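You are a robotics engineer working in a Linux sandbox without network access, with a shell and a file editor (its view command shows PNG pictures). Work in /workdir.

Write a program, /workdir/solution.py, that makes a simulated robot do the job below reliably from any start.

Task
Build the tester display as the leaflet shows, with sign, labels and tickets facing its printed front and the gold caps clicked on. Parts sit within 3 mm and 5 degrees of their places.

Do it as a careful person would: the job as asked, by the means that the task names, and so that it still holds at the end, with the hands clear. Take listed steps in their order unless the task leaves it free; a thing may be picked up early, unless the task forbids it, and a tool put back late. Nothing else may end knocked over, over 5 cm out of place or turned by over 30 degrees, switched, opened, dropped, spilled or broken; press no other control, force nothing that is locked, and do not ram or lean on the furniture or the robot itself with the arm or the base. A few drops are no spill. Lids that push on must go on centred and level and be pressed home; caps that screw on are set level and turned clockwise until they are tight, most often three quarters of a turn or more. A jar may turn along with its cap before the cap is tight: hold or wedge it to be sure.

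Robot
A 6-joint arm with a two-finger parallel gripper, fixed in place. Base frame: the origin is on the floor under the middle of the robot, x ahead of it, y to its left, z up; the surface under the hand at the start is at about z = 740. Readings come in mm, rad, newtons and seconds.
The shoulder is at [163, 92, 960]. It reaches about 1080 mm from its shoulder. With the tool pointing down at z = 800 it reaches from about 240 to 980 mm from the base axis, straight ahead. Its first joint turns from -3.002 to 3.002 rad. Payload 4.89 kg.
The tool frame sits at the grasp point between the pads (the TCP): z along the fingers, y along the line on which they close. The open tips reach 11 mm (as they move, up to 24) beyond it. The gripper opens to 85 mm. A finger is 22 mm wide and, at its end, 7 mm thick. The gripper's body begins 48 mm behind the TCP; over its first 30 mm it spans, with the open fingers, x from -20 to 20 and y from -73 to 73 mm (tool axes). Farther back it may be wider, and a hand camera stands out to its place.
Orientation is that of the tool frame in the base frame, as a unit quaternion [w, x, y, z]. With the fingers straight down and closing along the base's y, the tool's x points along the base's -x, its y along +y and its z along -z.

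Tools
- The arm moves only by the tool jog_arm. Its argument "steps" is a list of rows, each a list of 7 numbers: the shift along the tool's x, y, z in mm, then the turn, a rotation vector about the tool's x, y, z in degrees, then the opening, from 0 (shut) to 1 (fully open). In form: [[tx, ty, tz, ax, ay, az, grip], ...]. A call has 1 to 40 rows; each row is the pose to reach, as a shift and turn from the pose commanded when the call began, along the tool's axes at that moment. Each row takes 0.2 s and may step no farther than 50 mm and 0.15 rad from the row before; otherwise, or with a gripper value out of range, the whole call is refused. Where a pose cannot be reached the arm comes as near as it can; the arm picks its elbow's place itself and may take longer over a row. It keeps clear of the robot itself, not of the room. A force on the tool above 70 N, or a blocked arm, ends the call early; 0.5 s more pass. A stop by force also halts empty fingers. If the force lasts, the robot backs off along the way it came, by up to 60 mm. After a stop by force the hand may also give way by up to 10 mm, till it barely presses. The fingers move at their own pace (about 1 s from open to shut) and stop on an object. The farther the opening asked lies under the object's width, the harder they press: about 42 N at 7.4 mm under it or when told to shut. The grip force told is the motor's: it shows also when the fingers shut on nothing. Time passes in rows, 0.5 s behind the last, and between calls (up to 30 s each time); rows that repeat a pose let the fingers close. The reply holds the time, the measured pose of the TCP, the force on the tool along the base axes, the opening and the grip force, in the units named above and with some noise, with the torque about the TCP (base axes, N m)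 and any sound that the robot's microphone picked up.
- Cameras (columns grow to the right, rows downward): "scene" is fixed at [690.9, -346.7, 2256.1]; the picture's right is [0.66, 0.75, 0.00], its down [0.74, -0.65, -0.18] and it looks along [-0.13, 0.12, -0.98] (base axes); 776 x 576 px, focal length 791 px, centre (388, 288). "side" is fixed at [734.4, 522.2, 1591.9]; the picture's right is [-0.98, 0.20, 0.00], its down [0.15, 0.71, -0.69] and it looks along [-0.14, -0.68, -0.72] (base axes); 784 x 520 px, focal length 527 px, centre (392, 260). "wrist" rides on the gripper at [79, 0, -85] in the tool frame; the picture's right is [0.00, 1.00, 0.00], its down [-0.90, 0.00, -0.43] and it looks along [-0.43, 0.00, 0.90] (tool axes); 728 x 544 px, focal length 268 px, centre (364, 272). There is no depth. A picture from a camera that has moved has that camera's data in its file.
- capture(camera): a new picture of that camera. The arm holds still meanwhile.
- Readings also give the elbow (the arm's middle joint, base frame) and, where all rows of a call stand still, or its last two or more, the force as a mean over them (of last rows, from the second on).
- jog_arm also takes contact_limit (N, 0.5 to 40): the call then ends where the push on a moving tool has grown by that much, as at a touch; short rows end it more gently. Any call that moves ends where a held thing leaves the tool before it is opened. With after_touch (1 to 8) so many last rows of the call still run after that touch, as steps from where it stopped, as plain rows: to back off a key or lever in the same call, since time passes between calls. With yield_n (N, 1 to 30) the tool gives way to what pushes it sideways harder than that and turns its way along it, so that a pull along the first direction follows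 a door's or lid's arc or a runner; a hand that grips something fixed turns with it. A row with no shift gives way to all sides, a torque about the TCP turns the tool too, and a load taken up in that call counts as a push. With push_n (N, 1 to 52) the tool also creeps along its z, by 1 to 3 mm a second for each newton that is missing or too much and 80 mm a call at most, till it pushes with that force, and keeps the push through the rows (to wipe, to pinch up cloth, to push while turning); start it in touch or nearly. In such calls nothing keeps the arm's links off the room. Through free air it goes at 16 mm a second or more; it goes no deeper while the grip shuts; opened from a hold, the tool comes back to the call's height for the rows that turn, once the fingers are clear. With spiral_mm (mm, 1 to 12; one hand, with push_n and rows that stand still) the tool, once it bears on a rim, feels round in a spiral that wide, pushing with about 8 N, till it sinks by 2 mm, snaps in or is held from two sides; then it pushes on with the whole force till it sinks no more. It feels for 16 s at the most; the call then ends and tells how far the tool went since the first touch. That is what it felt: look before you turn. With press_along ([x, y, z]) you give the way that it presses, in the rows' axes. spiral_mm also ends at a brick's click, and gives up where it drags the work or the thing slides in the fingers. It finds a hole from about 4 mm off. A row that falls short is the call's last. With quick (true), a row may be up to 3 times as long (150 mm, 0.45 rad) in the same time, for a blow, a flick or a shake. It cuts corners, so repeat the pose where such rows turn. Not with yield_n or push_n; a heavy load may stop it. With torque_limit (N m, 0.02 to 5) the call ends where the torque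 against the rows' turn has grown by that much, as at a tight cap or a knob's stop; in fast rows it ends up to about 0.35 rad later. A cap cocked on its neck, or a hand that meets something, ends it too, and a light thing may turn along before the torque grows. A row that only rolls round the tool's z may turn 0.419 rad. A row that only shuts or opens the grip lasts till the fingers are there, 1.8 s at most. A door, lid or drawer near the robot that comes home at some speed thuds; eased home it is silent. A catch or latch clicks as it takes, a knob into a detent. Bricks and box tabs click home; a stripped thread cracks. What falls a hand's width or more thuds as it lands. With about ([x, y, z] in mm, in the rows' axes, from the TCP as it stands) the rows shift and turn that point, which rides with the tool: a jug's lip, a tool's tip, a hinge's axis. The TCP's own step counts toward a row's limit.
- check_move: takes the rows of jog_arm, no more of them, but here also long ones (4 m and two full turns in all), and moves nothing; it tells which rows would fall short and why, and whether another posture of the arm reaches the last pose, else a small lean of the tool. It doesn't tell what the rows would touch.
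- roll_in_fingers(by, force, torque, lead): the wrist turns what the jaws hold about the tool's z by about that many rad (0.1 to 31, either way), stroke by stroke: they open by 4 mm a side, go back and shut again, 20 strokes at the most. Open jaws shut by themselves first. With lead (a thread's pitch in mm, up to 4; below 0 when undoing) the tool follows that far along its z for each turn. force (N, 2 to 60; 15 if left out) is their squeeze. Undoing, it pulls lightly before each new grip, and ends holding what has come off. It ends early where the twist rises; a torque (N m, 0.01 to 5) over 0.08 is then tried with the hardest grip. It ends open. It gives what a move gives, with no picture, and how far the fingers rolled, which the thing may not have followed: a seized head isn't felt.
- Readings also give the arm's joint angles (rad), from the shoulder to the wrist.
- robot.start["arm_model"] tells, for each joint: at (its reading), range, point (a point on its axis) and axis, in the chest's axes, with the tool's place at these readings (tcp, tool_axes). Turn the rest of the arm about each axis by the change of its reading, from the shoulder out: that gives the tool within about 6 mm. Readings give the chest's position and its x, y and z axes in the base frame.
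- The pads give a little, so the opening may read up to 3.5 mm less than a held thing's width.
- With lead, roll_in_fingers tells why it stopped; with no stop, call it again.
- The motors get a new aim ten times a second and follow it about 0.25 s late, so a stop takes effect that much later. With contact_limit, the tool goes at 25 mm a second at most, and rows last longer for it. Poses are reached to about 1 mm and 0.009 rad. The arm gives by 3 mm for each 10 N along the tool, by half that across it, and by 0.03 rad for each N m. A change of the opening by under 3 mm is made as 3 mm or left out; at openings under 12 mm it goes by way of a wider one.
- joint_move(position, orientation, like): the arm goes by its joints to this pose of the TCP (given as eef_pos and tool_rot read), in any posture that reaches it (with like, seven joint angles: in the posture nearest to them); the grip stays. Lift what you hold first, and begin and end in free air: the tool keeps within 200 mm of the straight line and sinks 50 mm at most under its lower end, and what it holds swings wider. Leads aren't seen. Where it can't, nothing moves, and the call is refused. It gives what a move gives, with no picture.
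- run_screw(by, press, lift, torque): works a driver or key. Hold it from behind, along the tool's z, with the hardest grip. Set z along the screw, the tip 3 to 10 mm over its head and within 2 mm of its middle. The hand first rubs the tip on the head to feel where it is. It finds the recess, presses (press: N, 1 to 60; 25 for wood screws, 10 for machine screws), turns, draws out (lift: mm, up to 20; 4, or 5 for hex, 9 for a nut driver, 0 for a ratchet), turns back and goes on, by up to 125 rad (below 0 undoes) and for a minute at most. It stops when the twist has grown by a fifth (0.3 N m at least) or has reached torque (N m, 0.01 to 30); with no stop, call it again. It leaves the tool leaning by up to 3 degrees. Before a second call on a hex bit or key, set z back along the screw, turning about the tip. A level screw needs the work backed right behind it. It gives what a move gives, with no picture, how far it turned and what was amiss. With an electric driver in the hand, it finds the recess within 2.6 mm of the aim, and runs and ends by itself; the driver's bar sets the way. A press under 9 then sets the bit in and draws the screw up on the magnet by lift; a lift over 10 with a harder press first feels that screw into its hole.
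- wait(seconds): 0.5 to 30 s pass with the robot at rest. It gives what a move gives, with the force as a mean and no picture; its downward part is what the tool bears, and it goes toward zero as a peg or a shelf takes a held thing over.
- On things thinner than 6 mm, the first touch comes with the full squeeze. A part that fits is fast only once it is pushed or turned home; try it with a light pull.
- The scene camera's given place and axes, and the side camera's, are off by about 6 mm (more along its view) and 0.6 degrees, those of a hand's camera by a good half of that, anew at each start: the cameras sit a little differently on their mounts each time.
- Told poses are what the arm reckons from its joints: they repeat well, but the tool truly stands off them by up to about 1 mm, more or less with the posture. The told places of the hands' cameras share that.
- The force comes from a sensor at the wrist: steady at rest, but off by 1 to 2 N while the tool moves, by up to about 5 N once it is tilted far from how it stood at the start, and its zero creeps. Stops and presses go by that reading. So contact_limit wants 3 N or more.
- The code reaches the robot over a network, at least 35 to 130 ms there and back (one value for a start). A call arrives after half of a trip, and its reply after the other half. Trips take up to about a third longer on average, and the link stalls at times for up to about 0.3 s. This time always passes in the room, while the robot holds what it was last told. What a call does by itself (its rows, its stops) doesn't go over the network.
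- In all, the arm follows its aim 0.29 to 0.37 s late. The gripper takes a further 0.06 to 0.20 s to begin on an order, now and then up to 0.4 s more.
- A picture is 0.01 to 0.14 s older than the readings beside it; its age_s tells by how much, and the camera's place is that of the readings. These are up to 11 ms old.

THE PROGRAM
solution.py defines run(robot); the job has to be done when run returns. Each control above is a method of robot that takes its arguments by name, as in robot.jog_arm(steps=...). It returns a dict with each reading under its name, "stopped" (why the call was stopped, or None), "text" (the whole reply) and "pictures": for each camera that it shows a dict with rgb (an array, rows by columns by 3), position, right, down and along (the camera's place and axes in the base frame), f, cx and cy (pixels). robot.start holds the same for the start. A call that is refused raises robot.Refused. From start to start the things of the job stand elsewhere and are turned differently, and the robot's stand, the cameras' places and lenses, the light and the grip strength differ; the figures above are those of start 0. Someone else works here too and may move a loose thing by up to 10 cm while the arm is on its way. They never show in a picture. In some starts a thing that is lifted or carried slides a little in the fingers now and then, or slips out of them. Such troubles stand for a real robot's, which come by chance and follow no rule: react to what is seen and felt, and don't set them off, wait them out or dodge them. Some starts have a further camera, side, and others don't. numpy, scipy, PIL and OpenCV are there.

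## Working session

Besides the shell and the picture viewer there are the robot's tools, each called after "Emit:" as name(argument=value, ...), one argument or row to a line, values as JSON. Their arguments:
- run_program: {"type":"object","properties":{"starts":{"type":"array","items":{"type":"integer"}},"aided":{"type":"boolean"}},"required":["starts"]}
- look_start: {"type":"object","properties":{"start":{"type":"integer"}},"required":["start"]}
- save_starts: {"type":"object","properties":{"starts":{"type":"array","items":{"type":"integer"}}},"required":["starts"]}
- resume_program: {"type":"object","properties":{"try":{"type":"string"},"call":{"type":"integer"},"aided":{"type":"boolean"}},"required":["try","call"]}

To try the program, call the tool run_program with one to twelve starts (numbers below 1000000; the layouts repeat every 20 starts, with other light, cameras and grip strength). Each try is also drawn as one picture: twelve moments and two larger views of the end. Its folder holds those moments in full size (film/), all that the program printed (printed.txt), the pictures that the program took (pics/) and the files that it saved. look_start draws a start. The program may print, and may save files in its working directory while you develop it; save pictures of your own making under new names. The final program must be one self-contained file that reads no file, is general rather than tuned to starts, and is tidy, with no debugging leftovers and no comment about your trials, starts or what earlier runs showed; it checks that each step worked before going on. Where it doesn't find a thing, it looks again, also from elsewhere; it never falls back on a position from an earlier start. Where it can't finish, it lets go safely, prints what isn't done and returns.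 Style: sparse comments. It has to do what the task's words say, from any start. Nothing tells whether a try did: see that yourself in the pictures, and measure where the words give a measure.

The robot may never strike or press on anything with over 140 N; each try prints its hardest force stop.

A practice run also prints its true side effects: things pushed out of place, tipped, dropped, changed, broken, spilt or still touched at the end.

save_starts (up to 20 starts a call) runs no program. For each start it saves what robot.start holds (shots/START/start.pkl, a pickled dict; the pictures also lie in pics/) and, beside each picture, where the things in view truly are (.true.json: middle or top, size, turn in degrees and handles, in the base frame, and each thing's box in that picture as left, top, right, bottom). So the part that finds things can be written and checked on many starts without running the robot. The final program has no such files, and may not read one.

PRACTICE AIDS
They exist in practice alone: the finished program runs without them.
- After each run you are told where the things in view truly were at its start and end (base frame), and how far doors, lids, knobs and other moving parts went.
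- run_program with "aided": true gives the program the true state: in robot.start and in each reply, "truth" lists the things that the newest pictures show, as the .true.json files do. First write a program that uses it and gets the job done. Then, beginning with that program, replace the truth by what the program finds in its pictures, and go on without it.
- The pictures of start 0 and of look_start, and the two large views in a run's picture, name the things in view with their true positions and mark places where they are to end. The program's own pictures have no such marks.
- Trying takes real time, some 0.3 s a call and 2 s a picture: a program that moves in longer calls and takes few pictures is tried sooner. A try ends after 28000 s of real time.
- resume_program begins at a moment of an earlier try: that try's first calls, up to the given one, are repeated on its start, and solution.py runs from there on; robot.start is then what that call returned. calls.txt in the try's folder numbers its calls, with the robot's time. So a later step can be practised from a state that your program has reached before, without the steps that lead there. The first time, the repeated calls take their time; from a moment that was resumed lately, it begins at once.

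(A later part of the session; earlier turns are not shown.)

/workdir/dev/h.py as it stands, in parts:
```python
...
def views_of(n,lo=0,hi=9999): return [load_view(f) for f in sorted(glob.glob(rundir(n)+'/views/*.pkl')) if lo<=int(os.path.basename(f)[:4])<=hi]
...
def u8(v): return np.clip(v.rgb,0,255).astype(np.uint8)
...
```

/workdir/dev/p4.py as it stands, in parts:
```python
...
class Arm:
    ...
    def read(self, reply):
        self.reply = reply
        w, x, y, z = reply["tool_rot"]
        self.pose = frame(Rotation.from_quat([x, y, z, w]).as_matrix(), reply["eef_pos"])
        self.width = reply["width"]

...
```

```bash
cd /workdir && cat dev/p4.py dev/p5.py
```

```text
# ---------------------------------------------------------------- the arm

FULL_OPENING = 85.0


def tip_reach(opening):
    """How far the finger tips stand beyond the TCP."""
    return 24.3 - 0.94 * (57.15 - np.sqrt(57.15 ** 2 - (opening / 2 - 4.9) ** 2))


def finger_solids(opening):
    inner, tip = opening / 2, tip_reach(opening)
    solids = [Solid((-20, -42, -100), (20, 42, -48))]
    for s in (-1, 1):
        solids += [Solid((-11, s * inner, tip - 38), (11, s * (inner + 7), tip)),
                   Solid((-8, s * inner, tip - 42), (8, s * (inner + 13), tip - 6)),
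                   Solid((-14, s * inner, -45), (14, s * (inner + 30), tip - 41)),
                   Solid((-20, s * inner / 2, -60), (20, s * (inner + 8), -36)),
                   Solid((-14, s * 30, -84), (14, s * (62 + opening / 8), tip - 62))]
    return solids


@functools.lru_cache(None)
def hand_points(opening):
    solids = finger_solids(opening) + [Solid((-55, -15, -120), (-32, 15, -83)),
                                       Solid((35, -15, -125), (97, 15, -83))]
    return np.vstack([s.surface(7) for s in solids] + [drum(38, -200, -100).surface(12)])


def between(a, b, step, angle_step, spins=0):
    """Poses from a to b that start and end gently, with so many full turns about the vertical added."""
    turning = Rotation.from_matrix(b[:3, :3] @ a[:3, :3].T).as_rotvec(degrees=True)
    count = max(norm(b[:3, 3] - a[:3, 3]) / step, norm(turning + 360 * spins * UP) / angle_step)
    count = int(np.ceil(1.6 * count + 1e-3))
    shares = (1 - np.cos(np.pi * np.arange(1, count + 1) / count)) / 2
    return [frame((turn(z=360 * spins * t) @ turn(*turning * t) @ a)[:3, :3],
                  a[:3, 3] + t * (b[:3, 3] - a[:3, 3])) for t in shares]


class Arm:
    """Moves the tool, keeps track of the commanded pose, and knows what the arm reaches."""

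    def __init__(self, robot):
        self.robot = robot
        self.read(robot.start)
        self.aim, self.opening = self.pose, FULL_OPENING
        model = robot.start["arm_model"]
        point, axis, tcp = np.array(model["point"]), np.array(model["axis"]), np.array(model["tcp"])
        self.shoulder = point[0] + robot.start["chest position"]
        self.upper = norm(np.cross(point[3] - point[1], axis[1]))
        self.fore = norm(np.cross(point[4] - point[3], axis[1]))
        self.length = (tcp - point[5]) @ axis[6]
        self.wrist = abs((tcp - point[4]) @ axis[5])
        self.offset = (tcp - self.length * axis[6] - point[0]) @ axis[1]
        self.roll_limit = np.degrees(model["range"][6][1]) - 10

    def read(self, reply):
        self.reply = reply
        w, x, y, z = reply["tool_rot"]
        self.pose = frame(Rotation.from_quat([x, y, z, w]).as_matrix(), reply["eef_pos"])
        self.width = reply["width"]

    def posture(self, pose):
        """Stretch of the elbow (1 is straight), roll of the last joint, and balls round the wrist."""
        along = pose[:3, 2]
        centre = pose[:3, 3] - self.length * along
        out = centre - self.shoulder
        swing = np.arctan2(out[1], out[0]) - np.arcsin(min(1, self.offset / norm(out[:2])))
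        side = np.array([-np.sin(swing), np.cos(swing), 0])
        back = unit(np.cross(side, along))
        roll = np.degrees(np.arctan2(np.cross(back, pose[:3, 0]) @ along, back @ pose[:3, 0]))
        joint = centre + self.wrist * back
        span = joint - self.offset * side - self.shoulder
        cosine = (norm(span) ** 2 + self.fore ** 2 - self.upper ** 2) / (2 * norm(span) * self.fore)
        elbow = turn(*side * np.degrees(np.arccos(min(1, cosine))))[:3, :3] @ -unit(span)
        end = joint - self.offset * side
        balls = [centre - 20 * along, centre + 50 * back, joint + 20 * back, (joint + end) / 2, end,
                 end - 20 * side, end + 70 * elbow, end + 140 * elbow]
        return norm(span) / (self.upper + self.fore), roll, np.array(balls)

    def reaches(self, pose, slack=0.0):
        stretch, roll, _ = self.posture(pose)
        return 0.24 - slack < stretch < 0.988 + slack / 2 and abs(roll) < self.roll_limit + 400 * slack

    def sweep(self, a, b, step=44.0, angle_step=7.5):
        """Poses from a to b, turning the way that the last joint allows."""
        short = between(a, b, step, angle_step)
        rolls = np.array([self.posture(pose)[1] for pose in [a] + short])
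        spins = int(np.round((np.unwrap(rolls, period=360)[-1] - rolls[-1]) / 360))
        return between(a, b, step, angle_step, spins) if spins else short

    def jog(self, poses, **options):
        """One call. Returns why it stopped, or None."""
        start = self.aim
        rows = [[*map(float, untwist(inv(start) @ pose)), self.opening / FULL_OPENING] for pose in poses]
        self.read(self.robot.jog_arm(steps=rows, **options))
        stopped = self.reply["stopped"]
        way = unit(poses[-1][:3, 3] - start[:3, 3])
        if stopped and "contact_limit" in options and "row's line" in stopped:
            self.aim = shift(*way * (way @ (self.pose[:3, 3] - start[:3, 3]))) @ start
        elif stopped or "push_n" in options or "yield_n" in options:
            self.aim = self.pose
        else:
            self.aim = poses[-1]
        dbg("  jog", len(rows), options, untwist(inv(self.aim) @ self.pose), self.reply["force"], self.width, self.reply["grip_force"], stopped and stopped[:90], self.reply.get("sound", ""), level=2)  #dbg
        return stopped

    def follow(self, poses):
        """Goes through poses in free air."""
        while poses:
            count = 1
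            while count < min(len(poses), 40) and norm(untwist(inv(self.aim) @ poses[count])[3:]) < 170:
                count += 1
            stopped = self.jog(poses[:count])
            if stopped:
                raise Trouble(f"a move stopped ({stopped})")
            poses = poses[count:]
        error = untwist(inv(self.aim) @ self.pose)
        self.aim = self.aim @ twist(error * np.where(np.abs(error) > (1, 1, 1, 0.5, 0.5, 0.5), 1, 0.25))

    def glide(self, pose, step=25.0):
        self.follow(self.sweep(self.aim, pose, step))

    def settle(self, pose, tolerance=0.45):
        """Goes to a pose close by and trims what the joints' friction leaves."""
        self.glide(pose)
        for _ in range(3):
            error = (pose[:3, 3] - self.pose[:3, 3]) * (1, 1, 0)
            if norm(error) < tolerance:
                break
            self.jog([shift(*0.7 * error) @ self.aim])

    def advance(self, way, limit, step=5.0):
        """Shifts by way until the force has grown by limit. Tells whether it did."""
        count = int(np.clip(np.ceil(norm(way) / step), 1, 40))
        stopped = self.jog([shift(*way * (i + 1) / count) @ self.aim for i in range(count)],
                           contact_limit=limit)
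        if stopped and "force" not in stopped:
            raise Trouble(f"a move stopped ({stopped})")
        return bool(stopped)

    def grip(self, opening):
        self.opening = float(np.clip(opening, 0, FULL_OPENING))
        self.jog([self.aim])


# ---------------------------------------------------------------- the bench

TALLEST = 235.0
WRIST_RADIUS = 52.0
SIGHT = np.array([[79.0, 0.0, -85.0], [-0.17, 0.0, 0.985]])


def gap(points, solids, enough):
    """The least distance from the points to the solids, as far as it is under enough."""
    low, high = points.min(0) - enough, points.max(0) + enough
    for solid in solids:
        extent = np.abs(solid.pose[:3, :3]) @ solid.half
        if (solid.pose[:3, 3] + extent > low).all() and (solid.pose[:3, 3] - extent < high).all():
            enough = min(enough, solid.distance(points).min())
    return enough


class Bench:
    """Keeps track of where things are, and takes the hand from place to place between them."""

    def __init__(self, robot):
        self.robot, self.arm = robot, Arm(robot)
        self.parts = leaflet()
        self.mat = self.base = None
        self.racks = []
        self.held = self.hold = None
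        self.error, self.balance, self.mounts = np.eye(4), None, []

    def things(self, *but):
        solids = [s for p in self.parts if p.pose is not None and p is not self.held and p not in but
                  for s in p.solids()]
        return solids + ([] if self.base is None or BASE in but else [BASE.solids[0].at(self.base)])

    def obstacles(self, *but):
        """All that stands on the table, with the leaflet behind the mat and the cloths beside it."""
        half, rear = MAT_SIZE[0] / 2, MAT_SIZE[1] / 2 + 15
        for part in self.parts:
            if part.pose is not None and part is not self.held and part.kind.round:
                rear = max(rear, apply(inv(self.mat), part.pose[:3, 3])[1] + 28)
        room = [Solid((-900, 0, 0), (900, 200, 520), pose=shift(0, rear, -MAT_THICKNESS) @ turn(x=-28))]
        room += [block(300, 500, -MAT_THICKNESS, 25, s * (half + 160)) for s in (-1, 1)]
        if not self.racks:
            room.append(block(MAT_SIZE[0] + 40, MAT_SIZE[1] + 40, 0, TALLEST))
        return [s.at(self.mat) for s in room] + self.racks + self.things(*but)

    def clearance(self, pose, opening, solids, enough, laden=False):
        points = hand_points(round(opening))
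        if laden and self.held:
            points = np.vstack([points, apply(self.hold, self.held.kind.shape.skin)])
        wrist = gap(self.arm.posture(pose)[2], solids, enough + WRIST_RADIUS) - WRIST_RADIUS
        return gap(apply(pose, points), solids, wrist) if wrist > 0 else wrist

    def within_reach(self, pose):
        inward = unit((self.arm.shoulder - pose[:3, 3]) * (1, 1, 0))
        while self.arm.posture(pose)[0] > 0.965:
            pose = shift(*10 * inward) @ pose
        return pose

    def routes(self, start, goal):
        yield [goal]
        top = max(start[2, 3], goal[2, 3])
        forward = -self.mat[:3, 1]
        for detour, rise in sorted(itertools.product((0, 90, 180), (0, 30, 70, 120, 180, 250, 330)), key=sum):
            above = [self.within_reach(raised(pose, top + rise - pose[2, 3])) for pose in (start, goal)]
            aside = [shift(*detour * forward) @ pose for pose in above] if detour else []
            yield [above[0], *aside, above[1], goal]
            if detour:
                yield [shift(*detour * forward) @ start, *aside, shift(*detour * forward) @ goal, goal]

    def travel(self, goal):
        arm, start = self.arm, self.arm.aim
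        solids = self.obstacles() + [MAT.solids[0].at(self.mat, 0.0)]
        opening = arm.width if self.held else max(arm.width, arm.opening)
        ends = [(pose[:3, 3], self.clearance(pose, opening, solids, 18, True)) for pose in (start, goal)]

        def free(pose):
            need = min(18, *(room - 1.5 + 0.12 * norm(pose[:3, 3] - end) for end, room in ends))
            return arm.reaches(pose, 0.01) and self.clearance(pose, opening, solids, 20, True) >= need

        for route in self.routes(start, goal):
            legs = [(a, b) for a, b in zip([start] + route, route) if not np.allclose(a, b, atol=1e-3)]
            if all(map(free, route)):
                poses = [pose for a, b in legs for pose in arm.sweep(a, b)]
                if all(map(free, poses)):
                    dbg(" travel", len(route), len(poses), untwist(inv(self.mat) @ goal)[:3], [e[1] for e in ends], level=2)  #dbg
                    return arm.follow(poses)
        raise Trouble("no free way for the hand")

    def vantage(self, point, distance, yaw=0.0, lean=0.0):
        """A tool pose from which the camera sees a point well, or None."""
        solids = self.obstacles()
        pose = frame((self.mat @ pointing_down(yaw, lean))[:3, :3])
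        pose = shift(*point - apply(pose, SIGHT[0] + distance * SIGHT[1])) @ pose
        for rise in range(0, 200, 20):
            tried = self.within_reach(raised(pose, rise))
            if self.arm.reaches(tried) and self.clearance(tried, FULL_OPENING, solids, 25, True) >= 22:
                return tried
        return None

    def look(self):
        view = View(self.robot.capture(camera="wrist")["pictures"]["wrist"])
        if self.balance is None:
            white = white_of(view)
            self.balance = white.mean() / white
        view.rgb *= self.balance
        self.mounts.append(untwist(inv(self.arm.pose) @ view.told))
        view.tool = view.told @ inv(twist(np.median(self.mounts, axis=0)))
        view.camera = view.told @ self.error
        view.blockers = [solid.at(view.tool, 0.3) for solid in finger_solids(self.arm.width + 1.2)]
        dbg_view(view)  #dbg
        return view

    def look_from(self, stations):
        views = []
        for station in stations:
            pose = self.vantage(*station)
            if pose is not None:
                self.travel(pose)
                views.append(self.look())
        return views

    def overview(self):
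        side = 1 if apply(inv(self.mat), self.arm.aim[:3, 3])[0] > 0 else -1
        there = [(apply(self.mat, (side * x, -40, 0)), 410) for x in (330, 110, -110, -330)]
        back = [(apply(self.mat, (side * x, -30, 0)), 450, 0, 25) for x in (-270, 0, 270)]
        return self.look_from(there + back)

    def find_mat(self):
        for attempt in range(3):
            picture = (self.robot.capture(camera="scene") if attempt else self.robot.start)["pictures"]["scene"]
            self.mat = find_mat([View(picture)], self.arm.pose[:3, 3])
            if self.mat is not None:
                if self.mat[:3, 1] @ (self.mat[:3, 3] - self.arm.shoulder) < 0:
                    self.mat = self.mat @ turn(z=180)
                return
            inward = unit((self.arm.shoulder - self.arm.aim[:3, 3]) * (1, 1, 0))
            self.arm.glide(shift(*60 * inward + 60 * UP) @ self.arm.aim)
        raise Trouble("the mat isn't to be seen")

    def calibrate(self, views, span):
        fits = [fit(BASE, self.base, [view], (span, span, 0.7 * span, 0, 0, span / 8), (20, 20, 9, 1, 1, 2),
                    blockers=self.things(BASE)) for view in views]
        good = [(view, pose) for view, (pose, share) in zip(views, fits) if share > 0.5]
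        dbg("calibration shares", [share for _, share in fits])  #dbg
        if len(good) < 3:
            raise Trouble("the base isn't seen well enough")
        self.error, self.base, miss = calibrate(*zip(*good), self.base)
        dbg("calibration", untwist(self.error), untwist(self.base), miss)  #dbg
        for view in views:
            view.camera = view.told @ self.error

    def survey(self):
        """Finds the mat, the base and all parts, and the hand camera's true place."""
        self.find_mat()
        views = self.overview()
        self.base = find_plate(BASE, views, self.mat, BASE_THICKNESS)
        if self.base is None:
            raise Trouble("the base isn't to be seen")
        middle = self.base[:3, 3]
        views += self.look_from([(middle, 340, 90), (middle, 340, -90)])
        self.base = standing(middle, heading(self.base))
        self.calibrate(views, 12)
        self.mat[2, 3] = self.base[2, 3] - BASE_THICKNESS
        self.mat, share = fit(MAT, self.mat, views, (40, 40, 0, 0, 0, 4), (50, 50, 0, 0, 0, 5),
                              blockers=self.things())
        dbg("mat", untwist(self.mat), share)  #dbg
        self.locate_all(views)
        middle = self.base[:3, 3]
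        views += self.look_from([(middle, 200, -90), (middle, 230, 0, 25), (middle, 190, 0, -10),
                                 (middle, 200, 90), (middle, 220, 170, -15)])
        self.calibrate(views, 3)
        self.mat[2, 3] = self.base[2, 3] - BASE_THICKNESS
        for part in self.parts:
            if part.pose is not None:
                part.pose = self.facing(part, self.refit(part, part.pose, views, 2)[0], views)

    def refit(self, part, pose, views, span):
        """A loose part's pose and the share of it that is borne out."""
        kind = part.kind
        loose = np.array([30, 30, 0.6, 0, 0, 0 if kind.round else 10])
        if kind is SIGN and len(views) > 2:
            loose[3] = 3
        if kind.round and tilt(pose) > 3:
            loose[2:5] = 4, 8, 8
        floor = self.mat[2, 3] + kind.rack[2] + 1 if kind.rack else -np.inf
        return fit(kind.shape, pose, views, (span, span, 0, 0, 0, min(span, loose[5], 6)), loose,
                   blockers=self.things(part), floor=floor)

    def guesses(self, part, views):
        """Poses in which a part may be standing."""
        kind = part.kind
        if kind is SHELF:
            pose = find_plate(kind.shape, views, self.mat, 0, self.things(part))
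            return [] if pose is None else [pose]
        others = self.things(part)
        poses = [pose for _, pose in colour_peaks(kind, part.colour, views, self.mat,
                                                  RACK_FLOOR if kind.rack else 0, 0)
                 if gap(apply(pose, [(0, 0, 12)]), others, 9) > 6][:8]
        if kind is SIGN:
            poses += [pose @ shift(y=-2) @ turn(x=-3) for pose in poses]
        if kind is POT:
            for pose in list(poses):
                over = np.abs(apply(inv(self.mat), pose[:3, 3])[:2]) - np.array(MAT_SIZE) / 2
                if over.max() > -5:
                    out = np.sign(apply(inv(self.mat), pose[:3, 3])) * np.r_[over == over.max(), 0]
                    poses.append(pose @ shift(*-5 * out - 4 * UP) @ turn(*14 * np.cross(UP, out)))
                    poses.append(raised(pose, -MAT_THICKNESS))
        return poses

    def locate(self, part, views):
        part.pose, best = None, 0.42
        found = None
        for guess in self.guesses(part, views):
            pose, share = self.refit(part, guess, views, 9)
            tint = 1.0 if part.kind.core is None else colour_share(part, pose, views)
            dbg("  guess", part.name, untwist(inv(self.mat) @ pose), share, tint, level=2)  #dbg
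            if share * min(1.0, 0.4 + tint) > best:
                found, best = pose, share * min(1.0, 0.4 + tint)
            if best > 0.85:
                break
        if found is not None:
            part.pose = self.facing(part, found, views)
        dbg("located", part.name, None if found is None else untwist(inv(self.mat) @ part.pose), best)  #dbg

    def facing(self, part, pose, views):
        """A part's pose, turned as its groove or its print shows."""
        if part.kind is POST:
            dbg("groove", groove_side(pose, views, self.things(part)))  #dbg
            return pose @ turn(z=180 * (groove_side(pose, views, self.things(part)) < -0.2))
        if part.kind is TESTER:
            angle, seen = label_turn(pose, views, self.things(part))
            dbg("label", angle, seen, level=2)  #dbg
            return pose @ turn(z=angle)
        if part.kind is POT:
            for view in sorted(views, key=lambda v: norm(v.camera[:3, 3] - pose[:3, 3])):
                angle = lettering_turn(part, pose, view)
                if angle is not None:
                    return pose @ turn(z=angle)
        return pose

    def locate_all(self, views):
        loose = [part for part in self.parts if not part.done and part is not self.held]
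        for part in loose:
            part.pose = None
        order = (SHELF, POST, SIGN, TESTER, SUPPORT, POT, CAP, TICKET, CUP)
        for part in sorted(loose, key=lambda p: order.index(p.kind)):
            self.locate(part, views)
            if part.kind.rack and part.pose is not None and len(self.racks) < 8:
                width, depth, height = part.kind.rack
                foot = standing((*part.pose[:2, 3], self.mat[2, 3]), heading(part.pose))
                self.racks.append(block(width, depth, 0, height).at(foot))
```

```bash
cd /workdir && cat dev/p6.py; cat dev/tail.py dev/h.py dev/log.sh dev/exp.sh dev/t4.py dev/t5.py
```

```text
# ---------------------------------------------------------------- building

SEARCH = [(0.0, 0.0)] + [(r * np.cos(a), r * np.sin(a)) for r, n in ((0.8, 6), (1.6, 10), (2.5, 12))
                     for a in np.arange(n) * 2 * np.pi / n]


@dataclass
class Grasp:
    tool: np.ndarray    # the tool in the part's frame
    width: float
    rise: float         # the way up that takes the finger tips over the part
    spin: float = 0.0


def way_out(pose):
    return pose[:3, 2] if tilt(pose) < 30 else UP


class Builder(Bench):
    """Takes the parts one by one and seats them."""

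    def target(self, part):
        """Where a part belongs, going by the parts that take it."""
        if not part.hosts:
            return self.base @ part.place
        seats = np.tile(part.place[:3, 3] + part.depth * UP, (len(part.hosts), 1))
        if len(seats) == 2:
            seats[:, 0] = [host.place[0, 3] for host in part.hosts]
        moved = np.array([apply(inv(self.base) @ host.pose @ inv(host.place), seat)
                          for host, seat in zip(part.hosts, seats)])
        across = moved[-1] - moved[0]
        return (self.base @ shift(*(moved - seats).mean(0)) @ part.place
                @ turn(z=np.degrees(np.arctan2(across[1], across[0]))))

    def awkwardness(self, pose, grasp, margin, rise, solids):
        """How tight it is for the hand to come and go at a part in this pose; inf if it can't."""
        tool = pose @ grasp.tool
        stations = [shift(*h * way_out(pose)) @ tool for h in np.linspace(0, rise, 2 + int(rise / 22))]
        if not all(map(self.arm.reaches, (stations[0], stations[-1]))):
            return np.inf
        if apply(tool, hand_points(round(grasp.width)))[:, 2].min() < self.mat[2, 3] + 1.2:
            return np.inf
        room = 9.0
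        for station in stations:
            room = self.clearance(station, grasp.width + margin, solids, room)
            if room < 1.2:
                return np.inf
        stretch = self.arm.posture(stations[-1])[0]
        return 30 / room - 30 / 9 + 150 * max(0, stretch - 0.95)

    def plan(self, part, target, depth, spins):
        """The handiest grasp that is clear both where the part stands and at the target, or None."""
        kind = part.kind
        solids = self.obstacles(part)
        best, lowest = None, np.inf
        options = sorted((abs(lean) / 8 + (lean < 0) / 2 + index / 2, lean, grip)
                         for lean in kind.leans for index, grip in enumerate(kind.grips))
        for cost, lean, (x, height, inset) in options:
            if cost >= lowest:
                break
            rise = kind.shape.height - height + inset + 14

            def grasp_at(yaw):
                width = kind.widths.get(yaw) or kind.widths[180]
                return Grasp(shift(x, 0, height) @ pointing_down(yaw, lean)
                             @ shift(z=inset - tip_reach(width)), width, rise)

            @functools.lru_cache(None)
            def leaving(yaw, spin):
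                return self.awkwardness(target @ turn(z=spin), grasp_at(yaw), kind.margins[1],
                                        max(rise, depth + 18), solids)

            for yaw in sorted(kind.widths, key=abs):
                ends = [(leaving(wrap(yaw + spin), 0) + abs(wrap(yaw + spin)) / 90 if kind.round
                         else leaving(yaw, spin), spin) for spin in spins]
                total, spin = min(ends)
                total += cost + abs(wrap(heading(part.pose) - heading(target) - spin)) / 200
                if total < lowest:
                    total += self.awkwardness(part.pose, grasp_at(yaw), kind.margins[0], rise, solids)
                    if total < lowest:
                        best, lowest = grasp_at(yaw), total
                        best.spin = spin
                        note = (yaw, lean, x, spin)  #dbg
        dbg("plan", part.name, best and note, lowest)  #dbg
        return best

    def approach(self, part, target, depth, spins):
        """Brings the hand over a part and makes sure of where that stands."""
        arm = self.arm
        for _ in range(4):
            grasp = self.plan(part, target, depth, spins)
            if grasp is None:
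                return None
            if abs(arm.opening - grasp.width - part.kind.margins[0]) > 3:
                arm.grip(grasp.width + part.kind.margins[0])
            over = shift(*grasp.rise * way_out(part.pose)) @ part.pose @ grasp.tool
            views = []
            if part.kind in (SIGN, TICKET):
                self.travel(self.within_reach(shift(*15 * UP - 60 * part.pose[:3, 1]) @ over))
                views.append(self.look())
            self.travel(over)
            views.append(self.look())
            before = part.pose
            pose, share = self.refit(part, before, views, 5)
            dbg("hover", untwist(inv(before) @ pose), share, [self.refit(part, pose, [v], 0)[1] for v in views])  #dbg
            if share < 0.5:
                raise Trouble(f"the {part.name} isn't where it was")
            part.pose = self.facing(part, pose, views)
            change = untwist(inv(before) @ part.pose)
            if part.kind in (POT, TESTER): dbg("facing", change[5])  #dbg
            if norm(change[:3]) < 4 and norm(change[3:]) < 7:
                return grasp
        raise Trouble(f"the {part.name} doesn't stand still")

    def take(self, part, grasp):
        arm, out = self.arm, way_out(part.pose)
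        tool = part.pose @ grasp.tool
        arm.settle(shift(*(grasp.rise - 8) * out) @ tool)
        if arm.advance(-(grasp.rise - 8) * out, 6):
            arm.glide(shift(*grasp.rise * out) @ tool)
            raise Trouble(f"the fingers met something at the {part.name}")
        arm.settle(tool)
        error = untwist(inv(arm.pose) @ tool) * (1, 0, 1, 0, 1, 0)
        arm.grip(0)
        dbg("gripped", arm.width, arm.reply["force"], untwist(inv(tool) @ arm.pose))  #dbg
        if not -4.5 < arm.width - grasp.width < 2.5:
            arm.grip(grasp.width + part.kind.margins[0])
            arm.glide(shift(*grasp.rise * out) @ tool)
            raise Trouble(f"the fingers missed the {part.name}")
        self.held, self.hold = part, twist(error) @ inv(grasp.tool)
        try:
            arm.glide(shift(*36 * out) @ tool, 10)
        except Trouble:
            dbg("LOST at lift", arm.reply["stopped"], arm.width); self.look()  #dbg
            arm.advance(tool[:3, 3] - arm.aim[:3, 3], 3)
            dbg("  lowered to", untwist(inv(tool) @ arm.pose))  #dbg
            self.held = None
            arm.grip(grasp.width + part.kind.margins[0])
            arm.glide(shift(*grasp.rise * out) @ tool)
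            raise

    def feel_hold(self, view):
        """Updates how the part sits in the fingers. Tells by how much it has slid."""
        part, before = self.held, view.tool @ self.hold
        pads = view.tool @ shift(z=tip_reach(self.arm.width) - 10)
        pose, share = fit(part.kind.shape, before, [view], np.zeros(6), (0.6, 0.4, 0.6, 0.4, 0.4, 0.4), pads)
        slid, better = fit(part.kind.shape, before, [view], (6, 0, 14, 0, 8, 0), (9, 0.4, 9, 0.4, 9, 0.4), pads)
        dbg("in hand", untwist(inv(pads) @ pose @ inv(before) @ pads), share, "wide", untwist(inv(pads) @ slid @ inv(before) @ pads), better, self.arm.width)  #dbg
        if better > share + 0.06:
            pose, share = slid, better
            dbg("SLID")  #dbg
        if share < 0.5:
            raise Trouble(f"the {part.name} isn't in the fingers as it should be")
        if part.kind.round:
            turned = self.facing(part, pose, [view])
            if part.kind in (POT, TESTER): dbg("in hand facing", untwist(inv(pose) @ turned)[5])  #dbg
            pose = turned if abs(untwist(inv(pose) @ turned)[5]) < 20 else pose
        self.hold, part.pose = inv(view.tool) @ pose, pose
        change = untwist(inv(before) @ pose)
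        return max(norm(change[:3]), norm(change[3:5]))

    def follow_base(self, view):
        hiding = self.held.solids() if self.held else []
        base, share = fit(BASE, self.base, [view], (3, 3, 0, 0, 0, 0.5), (5, 5, 1, 0, 0, 1),
                          blockers=self.things(BASE) + hiding)
        dbg("base", untwist(inv(self.base) @ base), share)  #dbg
        if share < 0.5:
            raise Trouble("the base isn't where it was")
        for part in self.parts:
            if part.done:
                part.pose = base @ inv(self.base) @ part.pose
        self.base = base

    def seen_in_place(self, part, views, span=0.0):
        tipping = {POST: 2.6, SUPPORT: 2.0}.get(part.kind, 0)
        loose = (0.3 + span, 0.3 + span, 0.5 + span, 0.5 + tipping, 0.5 + tipping, 0 if part.kind.round else 1)
        hiding = self.held.solids() if self.held else []
        floor = apply(self.base @ part.place, part.depth * UP)[2] if part.kind not in (SIGN, CAP, SHELF) else 0
        return fit(part.kind.shape, part.pose, views, (span, span, span, tipping, tipping, 0), loose,
                   blockers=self.things(part) + hiding, floor=floor + 0.5)

    def line_up(self, part, spin):
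        """Holds the part over its place and looks at both. Returns the place."""
        aside = shift(y=-60, z=12) if part.kind is SIGN else shift()
        for _ in range(3):
            self.travel(raised(self.target(part) @ aside @ spin @ inv(self.hold), part.depth + 18))
            view = self.look()
            slid = self.feel_hold(view)
            self.follow_base(view)
            for host in part.hosts:
                pose, share = self.seen_in_place(host, [view], 1.0 * (host.kind is SHELF))
                dbg("host", host.name, untwist(inv(self.base @ host.place) @ pose), share)  #dbg
                if share > 0.5:
                    host.pose = pose
            if slid < 3:
                return self.target(part) @ spin
        raise Trouble(f"the {part.name} keeps sliding")

    def height_over(self, target):
        return (self.arm.pose @ self.hold)[2, 3] - target[2, 3]

    def seat(self, part, target, depth, offsets):
        """Lowers the part into its place, trying beside it where it meets the rim."""
        arm = self.arm
        for dx, dy in offsets:
            seated = target @ shift(dx, dy) @ inv(self.hold)
            arm.settle(raised(seated, depth + 3))
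            touched = arm.advance(-(depth + 7) * UP, 4)
            short = self.height_over(target)
            dbg("descent", (dx, dy), touched, short, arm.reply["force"], arm.reply["moment"], arm.reply.get("heard"), untwist(inv(seated) @ arm.pose))  #dbg
            if 1.2 < short < depth - 2.5 and part.kind is not CAP:
                arm.advance(-(short + 6) * UP, 12, 3)
                short = self.height_over(target)
                dbg("push", short, arm.reply["force"])  #dbg
            if short < (4 if part.kind is CAP else 1.8):
                return touched
            arm.glide(raised(arm.aim, depth + 3 - short), 10)
        return False

    def seat_sign(self, sign, target):
        """Feels for both grooves at once; a tab that sits up shows by the torque on the hand."""
        arm, offset = self.arm, 0.0
        arm.glide(raised(target @ inv(self.hold), sign.depth + 22))
        for _ in range(5):
            seated = target @ shift(offset) @ inv(self.hold)
            arm.settle(raised(seated, sign.depth + 12))
            arm.jog([arm.aim] * 3)
            free = np.array(arm.reply["moment"])
            touched = arm.advance(-16 * UP, 3, 2)
            torque = (arm.reply["moment"] - free) @ target[:3, 1]
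            dbg("sign entry", offset, touched, self.height_over(target), arm.reply["force"], torque)  #dbg
            if not touched and abs(torque) < 0.1:
                touched = arm.advance(-(sign.depth - 1) * UP, 5)
                dbg("sign down", touched, self.height_over(target), arm.reply["force"], (arm.reply["moment"] - free) @ target[:3, 1])  #dbg
                if touched and abs(self.height_over(target)) < 2:
                    return True
                break
            arm.glide(raised(seated, sign.depth + 12), 10)
            offset += 0.7 * np.sign(torque)
        arm.glide(raised(seated, sign.depth + 22), 10)
        return False

    def click_on(self):
        """Pushes a cap home, by the fingers' grip or else from above. Tells whether it snapped."""
        self.arm.advance(-14 * UP, 26, 2)
        dbg("click", self.arm.reply.get("heard"), self.arm.reply["force"], list(self.arm.reply))  #dbg
        return "snap" in self.arm.reply["text"]

    def let_go(self, grasp, pose):
        arm, part = self.arm, self.held
        part.pose, self.held = pose, None
        arm.grip(grasp.width + part.kind.margins[1])
        arm.glide(raised(arm.aim, grasp.rise), 10)

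    def free_spots(self, part):
        """Places on the mat with room to set a part down, the roomiest first."""
        x, y = grid_of(np.array(MAT_SIZE) / 2 - 45, 20)
        points = apply(self.mat, np.c_[x.ravel(), y.ravel(), np.full(x.size, 10)])
        room = np.min([solid.distance(points) for solid in self.obstacles(part)], axis=0)
        worth = np.minimum(room, 75) - 0.03 * norm(points - part.pose[:3, 3], axis=1) - 0.05 * y.ravel()
        return [standing(points[i] - 10 * UP, heading(self.base)) for i in np.argsort(-worth)[:30:6]]

    def set_down(self, grasp, pose):
        part = self.held
        self.travel(raised(pose @ inv(self.hold), 20))
        self.feel_hold(self.look())
        self.arm.glide(raised(pose @ inv(self.hold), 8))
        self.arm.advance(-12 * UP, 3)
        self.let_go(grasp, pose)

    def turn_round(self, part):
        """Stands a part on a free spot, facing the front as nearly as the hand allows."""
        for spin, spot in itertools.product((0, 40, -40, 90, -90), self.free_spots(part)):
            grasp = self.approach(part, spot @ turn(z=spin), 0, (0,))
            if grasp:
                self.take(part, grasp)
                return self.set_down(grasp, spot @ turn(z=spin))
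        raise Trouble(f"the hand can't get at the {part.name}")

    def install(self, part):
        for _ in range(3):
            grasp = self.approach(part, self.target(part), part.depth, part.kind.spins)
            if grasp or not part.kind.round:
                break
            self.turn_round(part)
        if grasp is None:
            raise Trouble(f"the hand can't get at the {part.name}")
        self.take(part, grasp)
        spin = turn(z=grasp.spin)
        for offsets in (SEARCH[:7], SEARCH[:17], SEARCH):
            target = self.line_up(part, spin)
            dbg_state(self, "inspected " + part.name)  #dbg
            if self.seat_sign(part, target) if part.kind is SIGN else self.seat(part, target, part.depth, offsets):
                break
        else:
            raise Trouble(f"the {part.name} doesn't go in")
        if part.kind is CAP:
            self.click_on()
        self.let_go(grasp, target @ inv(spin))
        part.done = True
        view = self.look()
        pose, share = self.seen_in_place(part, [view], 1.5)
        dbg("SEEN", part.name, untwist(inv(self.base @ part.place) @ self.facing(part, pose, [view])), share)  #dbg
        if share > 0.5:
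            part.pose = pose


def run(robot):
    builder = Builder(robot)
    if "resume" in _S: _load(builder, _S["resume"])  #dbg
    else:  #dbg
     builder.survey()
    for part in builder.parts:
        for attempt in range(3):
            if part.done:
                break
            builder.arm.jog([builder.arm.aim])  #dbg
            dbg_state(builder, "before " + part.name)  #dbg
            try:
                builder.install(part)
            except Trouble as trouble:
                dbg("TROUBLE", trouble)  #dbg
                print(trouble)
                if builder.held:
                    builder.look()
                    if "left the tool" not in str(trouble):
                        return
                    builder.held = None
                builder.arm.grip(85)
                builder.locate_all(builder.overview())
                if any(p.pose is None for p in builder.parts):
                    return


# ---- debugging trailer
import os as _os, pickle as _pickle, time as _time, traceback as _tb
np.set_printoptions(precision=2, suppress=True, linewidth=220)
_S = {"calls": 0, "time": 0.0, "views": [], "file": None}


def _fmt(a):
    if isinstance(a, (float, np.floating)):
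        return f"{a:.2f}"
    if isinstance(a, (list, tuple)):
        return "[" + " ".join(_fmt(x) for x in a) + "]"
    return str(a)


def dbg(*a, level=1):
    if _S["file"] is None:
        _S["file"] = open("dbg.txt", "a")
    _S["file"].write(f"{level} #{_S['calls']} t={_S['time']:.0f} c={_time.process_time():.0f} " + " ".join(_fmt(x) for x in a) + "\n")
    _S["file"].flush()


def dbg_view(view):
    _os.makedirs("views", exist_ok=True)
    d = dict(view.__dict__)
    d["rgb"] = np.clip(view.rgb, 0, 255).astype(np.uint8)
    d["blockers"] = [(s.half, s.round, s.pose) for s in view.blockers]
    _pickle.dump(d, open(f"views/{_S['calls']:04d}.pkl", "wb"))


def _dump(b):
    return dict(mat=b.mat, base=b.base, racks=[(s.half, s.round, s.pose) for s in b.racks], error=b.error,
                balance=b.balance, mounts=b.mounts, held=b.held and b.held.name, hold=b.hold,
                parts={p.name: (p.pose, p.done) for p in b.parts}, aim=b.arm.aim, opening=b.arm.opening,
                start={k: v for k, v in _S["start"].items() if k != "pictures"}, calls=_S["calls"])


def _load(b, d):
    b.mat, b.base, b.error, b.balance, b.mounts, b.hold = (d[k] for k in ("mat", "base", "error", "balance", "mounts", "hold"))
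    b.racks = [Solid(-h, h, r, p) for h, r, p in d["racks"]]
    for p in b.parts:
        p.pose, p.done = d["parts"][p.name]
        if p.name == d["held"]:
            b.held = p
    b.arm.aim, b.arm.opening = d["aim"], d["opening"]


def dbg_state(b, name):
    _os.makedirs("states", exist_ok=True)
    _pickle.dump(_dump(b), open(f"states/{_S['calls']:04d}_{name.replace(' ', '_')}.pkl", "wb"))


class _Spy:
    def __init__(self, robot):
        self._r, self.start, self.Refused = robot, robot.start, robot.Refused

    def __getattr__(self, name):
        def call(**k):
            _S["calls"] += 1
            r = getattr(self._r, name)(**k)
            if "time" in r:
                _S["time"] = r["time"]
            if r.get("truth"):
                _S["truth"] = r["truth"]
                if name == "capture":
                    _os.makedirs("truth", exist_ok=True)
                    _pickle.dump(r["truth"], open(f"truth/{_S['calls']:04d}.pkl", "wb"))
            if name != "capture":
                open("texts.txt", "a").write(f"#{_S['calls']} {r['text']}\n")
            return r
        return call


_run = run


def run(robot):
    spy = _Spy(robot)
    _S["start"] = dict(robot.start)
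    if RESUME:
        d = _pickle.load(open(RESUME, "rb"))
        _S["calls"], _S["resume"] = d["calls"], d
        _S["start"] = spy.start = {**d["start"], **robot.start}
    try:
        _run(spy)
    except Exception:
        dbg(_tb.format_exc())
        print(_tb.format_exc()[-600:])
"""offline harness: exec(open('dev/h.py').read())"""
import sys,glob,pickle,os,json,time
sys.path.insert(0,'/workdir/dev')
from mont import mont
exec(''.join(open(f).read() for f in sorted(glob.glob('/workdir/dev/p[1-9].py')))+open('/workdir/dev/tail.py').read())
LEVEL=1
def dbg(*a,level=1):
    if level<=LEVEL: print(' '.join(_fmt(x) for x in a))
def dbg_view(v): pass
def dbg_state(*a): pass
def rundir(n):
    n,_,s=str(n).partition('/'); return glob.glob(f'/workdir/runs/{int(n):03d}_'+(f'start{s}' if s else '*'))[0]
def load_view(f):
    d=pickle.load(open(f,'rb')); v=View.__new__(View); v.__dict__.update(d); v.rgb=np.float32(v.rgb)
    v.blockers=[Solid(-h,h,r,p) for h,r,p in d['blockers']]; v.n=int(os.path.basename(f)[:4]); return v
def views_of(n,lo=0,hi=9999): return [load_view(f) for f in sorted(glob.glob(rundir(n)+'/views/*.pkl')) if lo<=int(os.path.basename(f)[:4])<=hi]
def view_at(n,k): return load_view(rundir(n)+f'/views/{k:04d}.pkl')
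class _R: pass
def bench_of(n,name='survey',k=0):
    d=pickle.load(open(sorted(glob.glob(rundir(n)+f'/states/*{name}*.pkl'))[k],'rb')); r=_R(); r.start=d['start']
    b=globals().get('Builder',Bench)(r); _load(b,d); b.P={p.name:p for p in b.parts}; return b
def u8(v): return np.clip(v.rgb,0,255).astype(np.uint8)
def overlay(v,shape,pose,size=70,s=3,**h):
    t=Trace(v,shape,pose,1,**h); H,W=v.rgb.shape[:2]
    if size:
        c=np.median(t.pixels,0).astype(int) if len(t.pixels) else np.array([364,272]); c=np.clip(c,size,[W-size,H-size]); o=c-size
        a=u8(v)[o[1]:o[1]+2*size,o[0]:o[0]+2*size]
    else: a=u8(v); o=np.zeros(2)
    a=cv2.resize(a,None,fx=s,fy=s,interpolation=cv2.INTER_CUBIC)
    for p in ((t.pixels-o+.5)*s-.5).round().astype(int): cv2.circle(a,tuple(map(int,p)),0 if size else 1,(255,0,0),-1)
    return a
def truth0(s):
    out={}
    for f in glob.glob(f'/workdir/shots/{s%20}/pics/*.true.json'):
        for t in json.load(open(f))['things']: out[(t['name'],tuple(t['centre']))]=t
    return list(out.values())

TN={POST:'grooved post',SIGN:'header sign',SUPPORT:'shelf support',SHELF:'display shelf'}
def tname(p): return TN.get(p.kind) or {TESTER:p.colour+' tester',POT:p.colour+' cream pot',TICKET:p.colour+' name ticket'}.get(p.kind)
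def compare(b,T):
    out=[]
    for p in b.parts:
        if p.pose is None: out.append(p.name+' MISSING'); continue
        c=[t for t in T if t['name']==tname(p)]
        if not c: continue
        m=apply(p.pose,(0,0,c[0]['size'][2]/2)); t=min(c,key=lambda t:norm(m-t['centre']))
        e=m-t['centre']; y=wrap(heading(p.pose)-t['yaw'],180 if len(p.kind.spins)==2 else 360)
        out.append(f"{p.name} {norm(e[:2]):.1f}/{e[2]:.1f}/{y:.0f}"+('!!' if norm(e)>2 or abs(y)>3 else ''))
    return '; '.join(out)
#!/bin/bash
# log.sh rundir-glob [from-pattern] : compact level-1 log
for d in /workdir/runs/$1*; do echo "== $(basename $d)"; grep -v '^2 ' $d/dbg.txt | sed -n "/${2:-plan}/,\$p" | sed 's/^1 \(#[0-9]*\) t=[0-9]* c=[0-9]*/\1/; s/  */ /g; s/\[ /[/g; s/ \]/]/g; s/-0\. /0 /g; s/ 0\. / 0 /g' | cut -c1-${W:-170}; done
#!/bin/bash
# exp.sh statefile <<< body  : builds a throw-away experiment that starts from a saved state
cd /workdir; dev/build.sh $1 >/dev/null
{ echo "def _run(robot):"; echo "    b = Builder(robot); _load(b, _S['resume']); P = {p.name: p for p in b.parts}; arm = b.arm"; sed 's/^/    /'; } >> solution.py
python3 -m py_compile solution.py
exec(open('dev/h.py').read())
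for s in sys.argv[1:]:
    b=bench_of(s)
    for p in b.parts:
        t=time.time(); g=b.plan(p,b.target(p),p.depth,p.kind.spins)
        p.pose=b.base@p.place; p.done=True
exec(open('dev/h.py').read())
b=bench_of(sys.argv[1])
for p in b.parts:
    if p.name in sys.argv[2:]:
        k=p.kind; T=b.target(p); S=b.obstacles(p); print(p.name,untwist(inv(b.mat)@p.pose))
        for x,h,ins in k.grips[:3]:
          for yaw in (k.widths if not k.round else range(-40,41,20)):
            for lean in k.leans:
                w=k.widths[yaw]; rise=k.shape.height-h+ins+14
                t=shift(x,0,h)@pointing_down(yaw,lean)@shift(z=ins-tip_reach(w)); o=[]
                for P,r,m in ((p.pose,rise,k.margins[0]),(T,max(rise,p.depth+18),k.margins[1])):
                    st,roll,_=b.arm.posture(raised(P@t,r)); o+=[st,roll,min(b.clearance(shift(*hh*way_out(P))@P@t,w+m,S,20) for hh in (0,r/2,r))]
                if max(o[0],o[3])<1.0: print(x,yaw,lean,'pick %.3f %.0f %.1f   place %.3f %.0f %.1f'%tuple(o))
    p.pose=b.base@p.place; p.done=True
```

```bash
cd /workdir && ls runs && ls runs/012* && tail -30 runs/012*/dbg.txt | cut -c1-220; tail -12 runs/012*/texts.txt | cut -c1-700
```

```text
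002_start9
003_start0
004_start0
005_start0
006_start0
007_start0
008_start0
009_start0
009_start4
009_start6
010_start0
011_start0
012_start0
calls.txt
dbg.txt
film
film.png
pics
printed.txt
solution.py
states
texts.txt
truth
views
1 #87 t=190 c=41 host right post [-0.3  -0.17 -0.41  0.03  0.24 -0.48] 0.92
2 #88 t=192 c=41   jog 4 {} [-0.18 -0.35  0.2  -0.16  0.06 -0.09] [0.10 -0.10 -0.50] 2.70 37.00 None 
2 #89 t=193 c=41   jog 1 {} [-0.18 -0.21  0.6  -0.26  0.02 -0.09] [-0.20 -0.30 -0.20] 2.70 36.60 None 
2 #90 t=194 c=41   jog 3 {} [-0.2  -0.23  0.25 -0.2   0.01 -0.07] [-0.20 -0.20 -0.20] 2.70 36.80 None 
2 #91 t=196 c=41   jog 8 {'contact_limit': 3} [-0.13 -0.3   0.35 -0.2   0.01 -0.07] [-0.40 0.00 0.10] 2.70 36.70 None 
1 #91 t=196 c=41 sign entry 0.00 False 55.50 [-0.40 0.00 0.10] -0.02
2 #92 t=200 c=41   jog 12 {'contact_limit': 5} [-0.48 -0.8   0.    0.04 -0.26 -0.06] [0.10 -0.10 0.30] 2.70 36.50 stopped in row 12: the force on the tool changed by as much as was asked; the commanded po 
1 #92 t=200 c=41 sign down True -0.30 [0.10 -0.10 0.30] -0.05
2 #93 t=201 c=41   jog 1 {} [-0.35  0.19 -0.3   0.07  0.25 -0.07] [0.10 -0.10 0.20] 16.80 0.00 None 
2 #94 t=203 c=41   jog 8 {} [-0.21 -0.09 -0.    0.07  0.25 -0.07] [0.10 0.00 -0.10] 16.80 0.10 None 
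1 #95 t=203 c=41 SEEN sign [ 1.22  0.24 -0.65  0.04  0.04  0.36] 0.95
2 #96 t=204 c=41   jog 1 {} [-0.15 -0.06  0.1   0.06  0.19 -0.05] [0.40 0.10 -0.10] 16.80 0.10 None 
1 #96 t=204 c=41 plan left cap [80 0 0 0] 0.99
2 #97 t=206 c=41   jog 1 {} [-0.15 -0.06  0.1   0.06  0.19 -0.05] [0.10 0.20 -0.10] 38.70 0.20 None 
2 #97 t=206 c=41  travel 3 23 [-235.85  -20.55   60.98] [18.00 16.84]
2 #98 t=211 c=41   jog 23 {} [-0.84 -0.41  0.29 -0.07  0.22 -0.  ] [0.30 0.00 0.30] 38.70 0.00 None 
1 #99 t=211 c=41 hover [-0.23  0.1  -0.1   0.    0.    0.  ] 1.00 [1.00]
2 #100 t=212 c=41   jog 1 {} [-0.82 -0.39 -0.41 -0.07  0.22 -0.14] [0.30 -0.40 0.10] 38.70 0.10 None 
2 #101 t=213 c=41   jog 1 {} [ 0.21  0.41 -0.1  -0.13  0.02 -0.11] [0.00 -0.40 0.40] 38.70 0.10 None 
2 #102 t=214 c=41   jog 1 {} [-0.54  0.02 -0.2  -0.13  0.02  0.04] [0.00 0.20 0.30] 38.70 0.00 None 
2 #103 t=215 c=41   jog 1 {} [-0.8  -0.16 -0.21 -0.05  0.16 -0.11] [0.00 0.30 0.30] 38.70 0.00 None 
2 #104 t=217 c=41   jog 6 {'contact_limit': 6} [-0.37  0.26 -0.5  -0.02  0.05 -0.11] [0.30 -0.20 0.20] 38.70 0.00 None 
2 #105 t=218 c=41   jog 1 {} [ 0.08  0.24 -0.61 -0.03  0.11 -0.14] [0.50 -0.10 0.40] 38.70 0.00 None 
2 #106 t=219 c=41   jog 1 {} [-0.1   0.07  0.55 -0.14 -0.32  0.  ] [0.00 -0.20 0.20] 24.90 42.10 None 
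1 #106 t=219 c=41 gripped 24.90 [0.00 -0.20 0.20] [-0.08  0.13  0.39 -0.15 -0.29 -0.04]
2 #107 t=221 c=41   jog 6 {} [-0.2  -0.57  0.09 -0.15 -0.29 -0.04] [0.20 0.20 -0.70] 24.90 41.80 None 
2 #107 t=221 c=41  travel 3 16 [-110.49  133.93  269.8 ] [18.00 2.03]
2 #108 t=225 c=41   jog 16 {} [ 1.54  0.48  0.21  0.14 -0.18  0.37] [0.20 0.20 -0.40] 22.80 32.10 None 
1 #109 t=225 c=42 in hand [ 0.15  0.15  0.09 -0.02  0.01 -0.  ] 0.30 wide [-3.21 -0.12 -5.22  0.02  1.82  0.  ] 0.25 22.80
1 #109 t=225 c=42 TROUBLE the left cap isn't in the fingers as it should be
#108 time: 225.3
eef_pos: [737.7, -222.2, 1018.7]
tool_rot: [0.001, -0.297, 0.955, -0.001]
force: [0.2, 0.2, -0.4]
moment: [-0.05, 0.03, 0.01]
width: 22.8
grip_force: 32.1
joint angles: [-0.506, 0.527, 0.0, 1.215, 1.744, 1.569, -1.11]
elbow: [249.8, -98.0, 1327.0]
joints allow a turn about the tool's z of: [4.014, -1.92]
chest position: [-0.1, -0.1, 960.1]
chest axes: [[1.0, -0.0001, 0.0], [0.0001, 1.0, 0.0], [0.0, 0.0, 1.0]]
```

View /workdir/start0/pics/000_side.png

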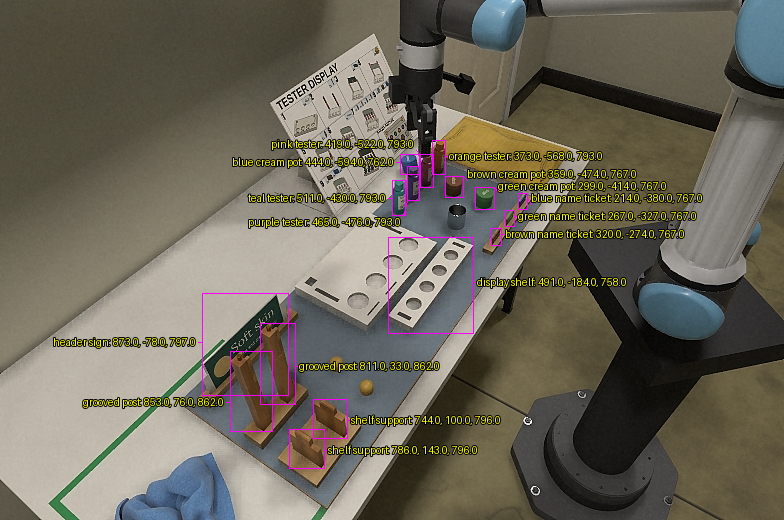

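```bash
cd /workdir && cat > /tmp/a.py <<'E'
exec(open('dev/h.py').read())
vs=views_of(12,95,120)
print([v.n for v in vs])
from PIL import Image
Image.fromarray(np.hstack([u8(v) for v in vs[-2:]])).save('/tmp/a.png')
E
python3 /tmp/a.py; cat dev/mont.py; ls runs/012_start0/film; cat runs/012_start0/printed.txt
```

```text
[95, 99, 109, 110]
import sys
from PIL import Image, ImageDraw
def mont(files,out='/workdir/z.png',cols=2,scale=1,crop=None):
    ims=[Image.open(f).convert('RGB') if isinstance(f,str) else Image.fromarray(f) for f in files]
    if crop: ims=[i.crop(crop) for i in ims]
    if scale!=1: ims=[i.resize((int(i.width*scale),int(i.height*scale)),Image.LANCZOS) for i in ims]
    w=max(i.width for i in ims); h=max(i.height for i in ims)
    im=Image.new('RGB',(w*cols,h*((len(ims)+cols-1)//cols)))
    for k,i in enumerate(ims):
        im.paste(i,((k%cols)*w,(k//cols)*h))
        if isinstance(files[k],str): ImageDraw.Draw(im).text(((k%cols)*w+3,(k//cols)*h+3),files[k][-22:],fill=(255,0,255))
    im.save(out)
00_0s.png
01_11s.png
02_26s.png
03_72s.png
04_90s.png
05_106s.png
06_121s.png
07_136s.png
08_154s.png
09_190s.png
10_212s.png
11_226s.png
the left cap isn't in the fingers as it should be
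```

View /tmp/a.png

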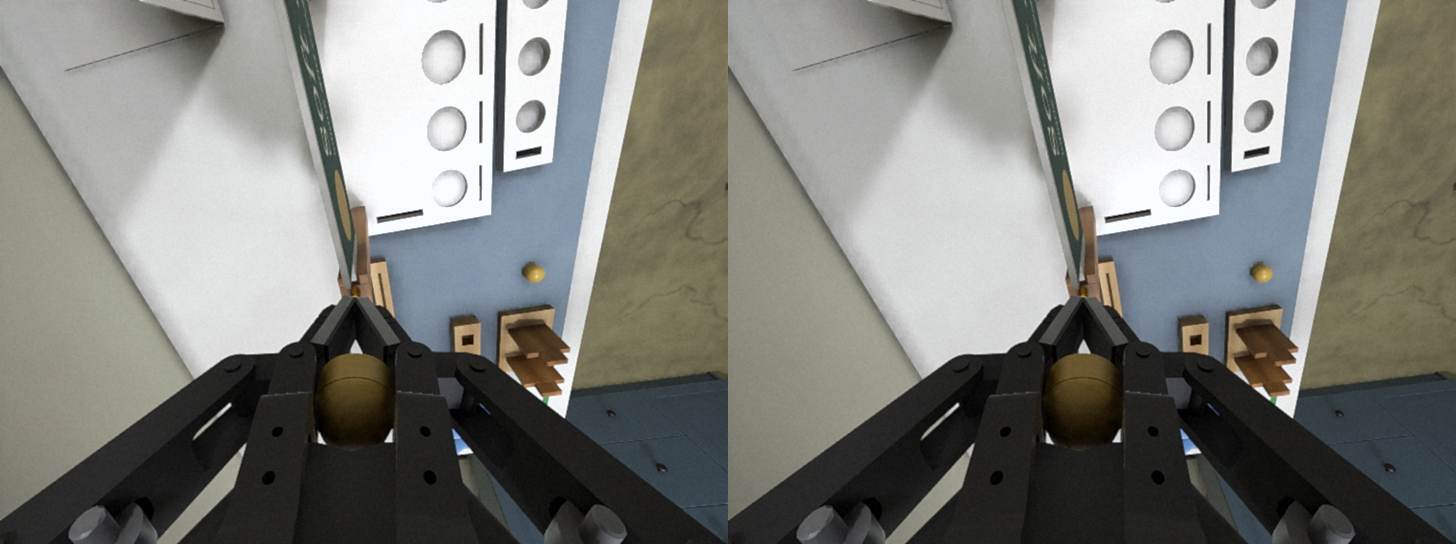

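```bash
cd /workdir && python3 dev/t4.py 9/6 9/4 9/0 2>&1 | cut -c1-120 | paste - - - | column -t -s$'\t' | head -40; python3 dev/t5.py 9/6 sign | head -50
```

```text
sign [-305.53  128.68    2.33   -2.89   -0.     -0.  ]
0 90 40 pick 0.993 -62 -3.5   place 0.919 -88 20.0
0 -90 -40 pick 0.993 118 -3.5   place 0.919 92 20.0
15 90 35 pick 0.997 -64 7.0   place 0.926 -88 20.0
15 90 40 pick 0.984 -63 -3.9   place 0.916 -89 20.0
15 -90 -35 pick 0.997 116 7.0   place 0.926 92 20.0
15 -90 -40 pick 0.984 117 -3.9   place 0.916 91 20.0bash: column: command not found
```

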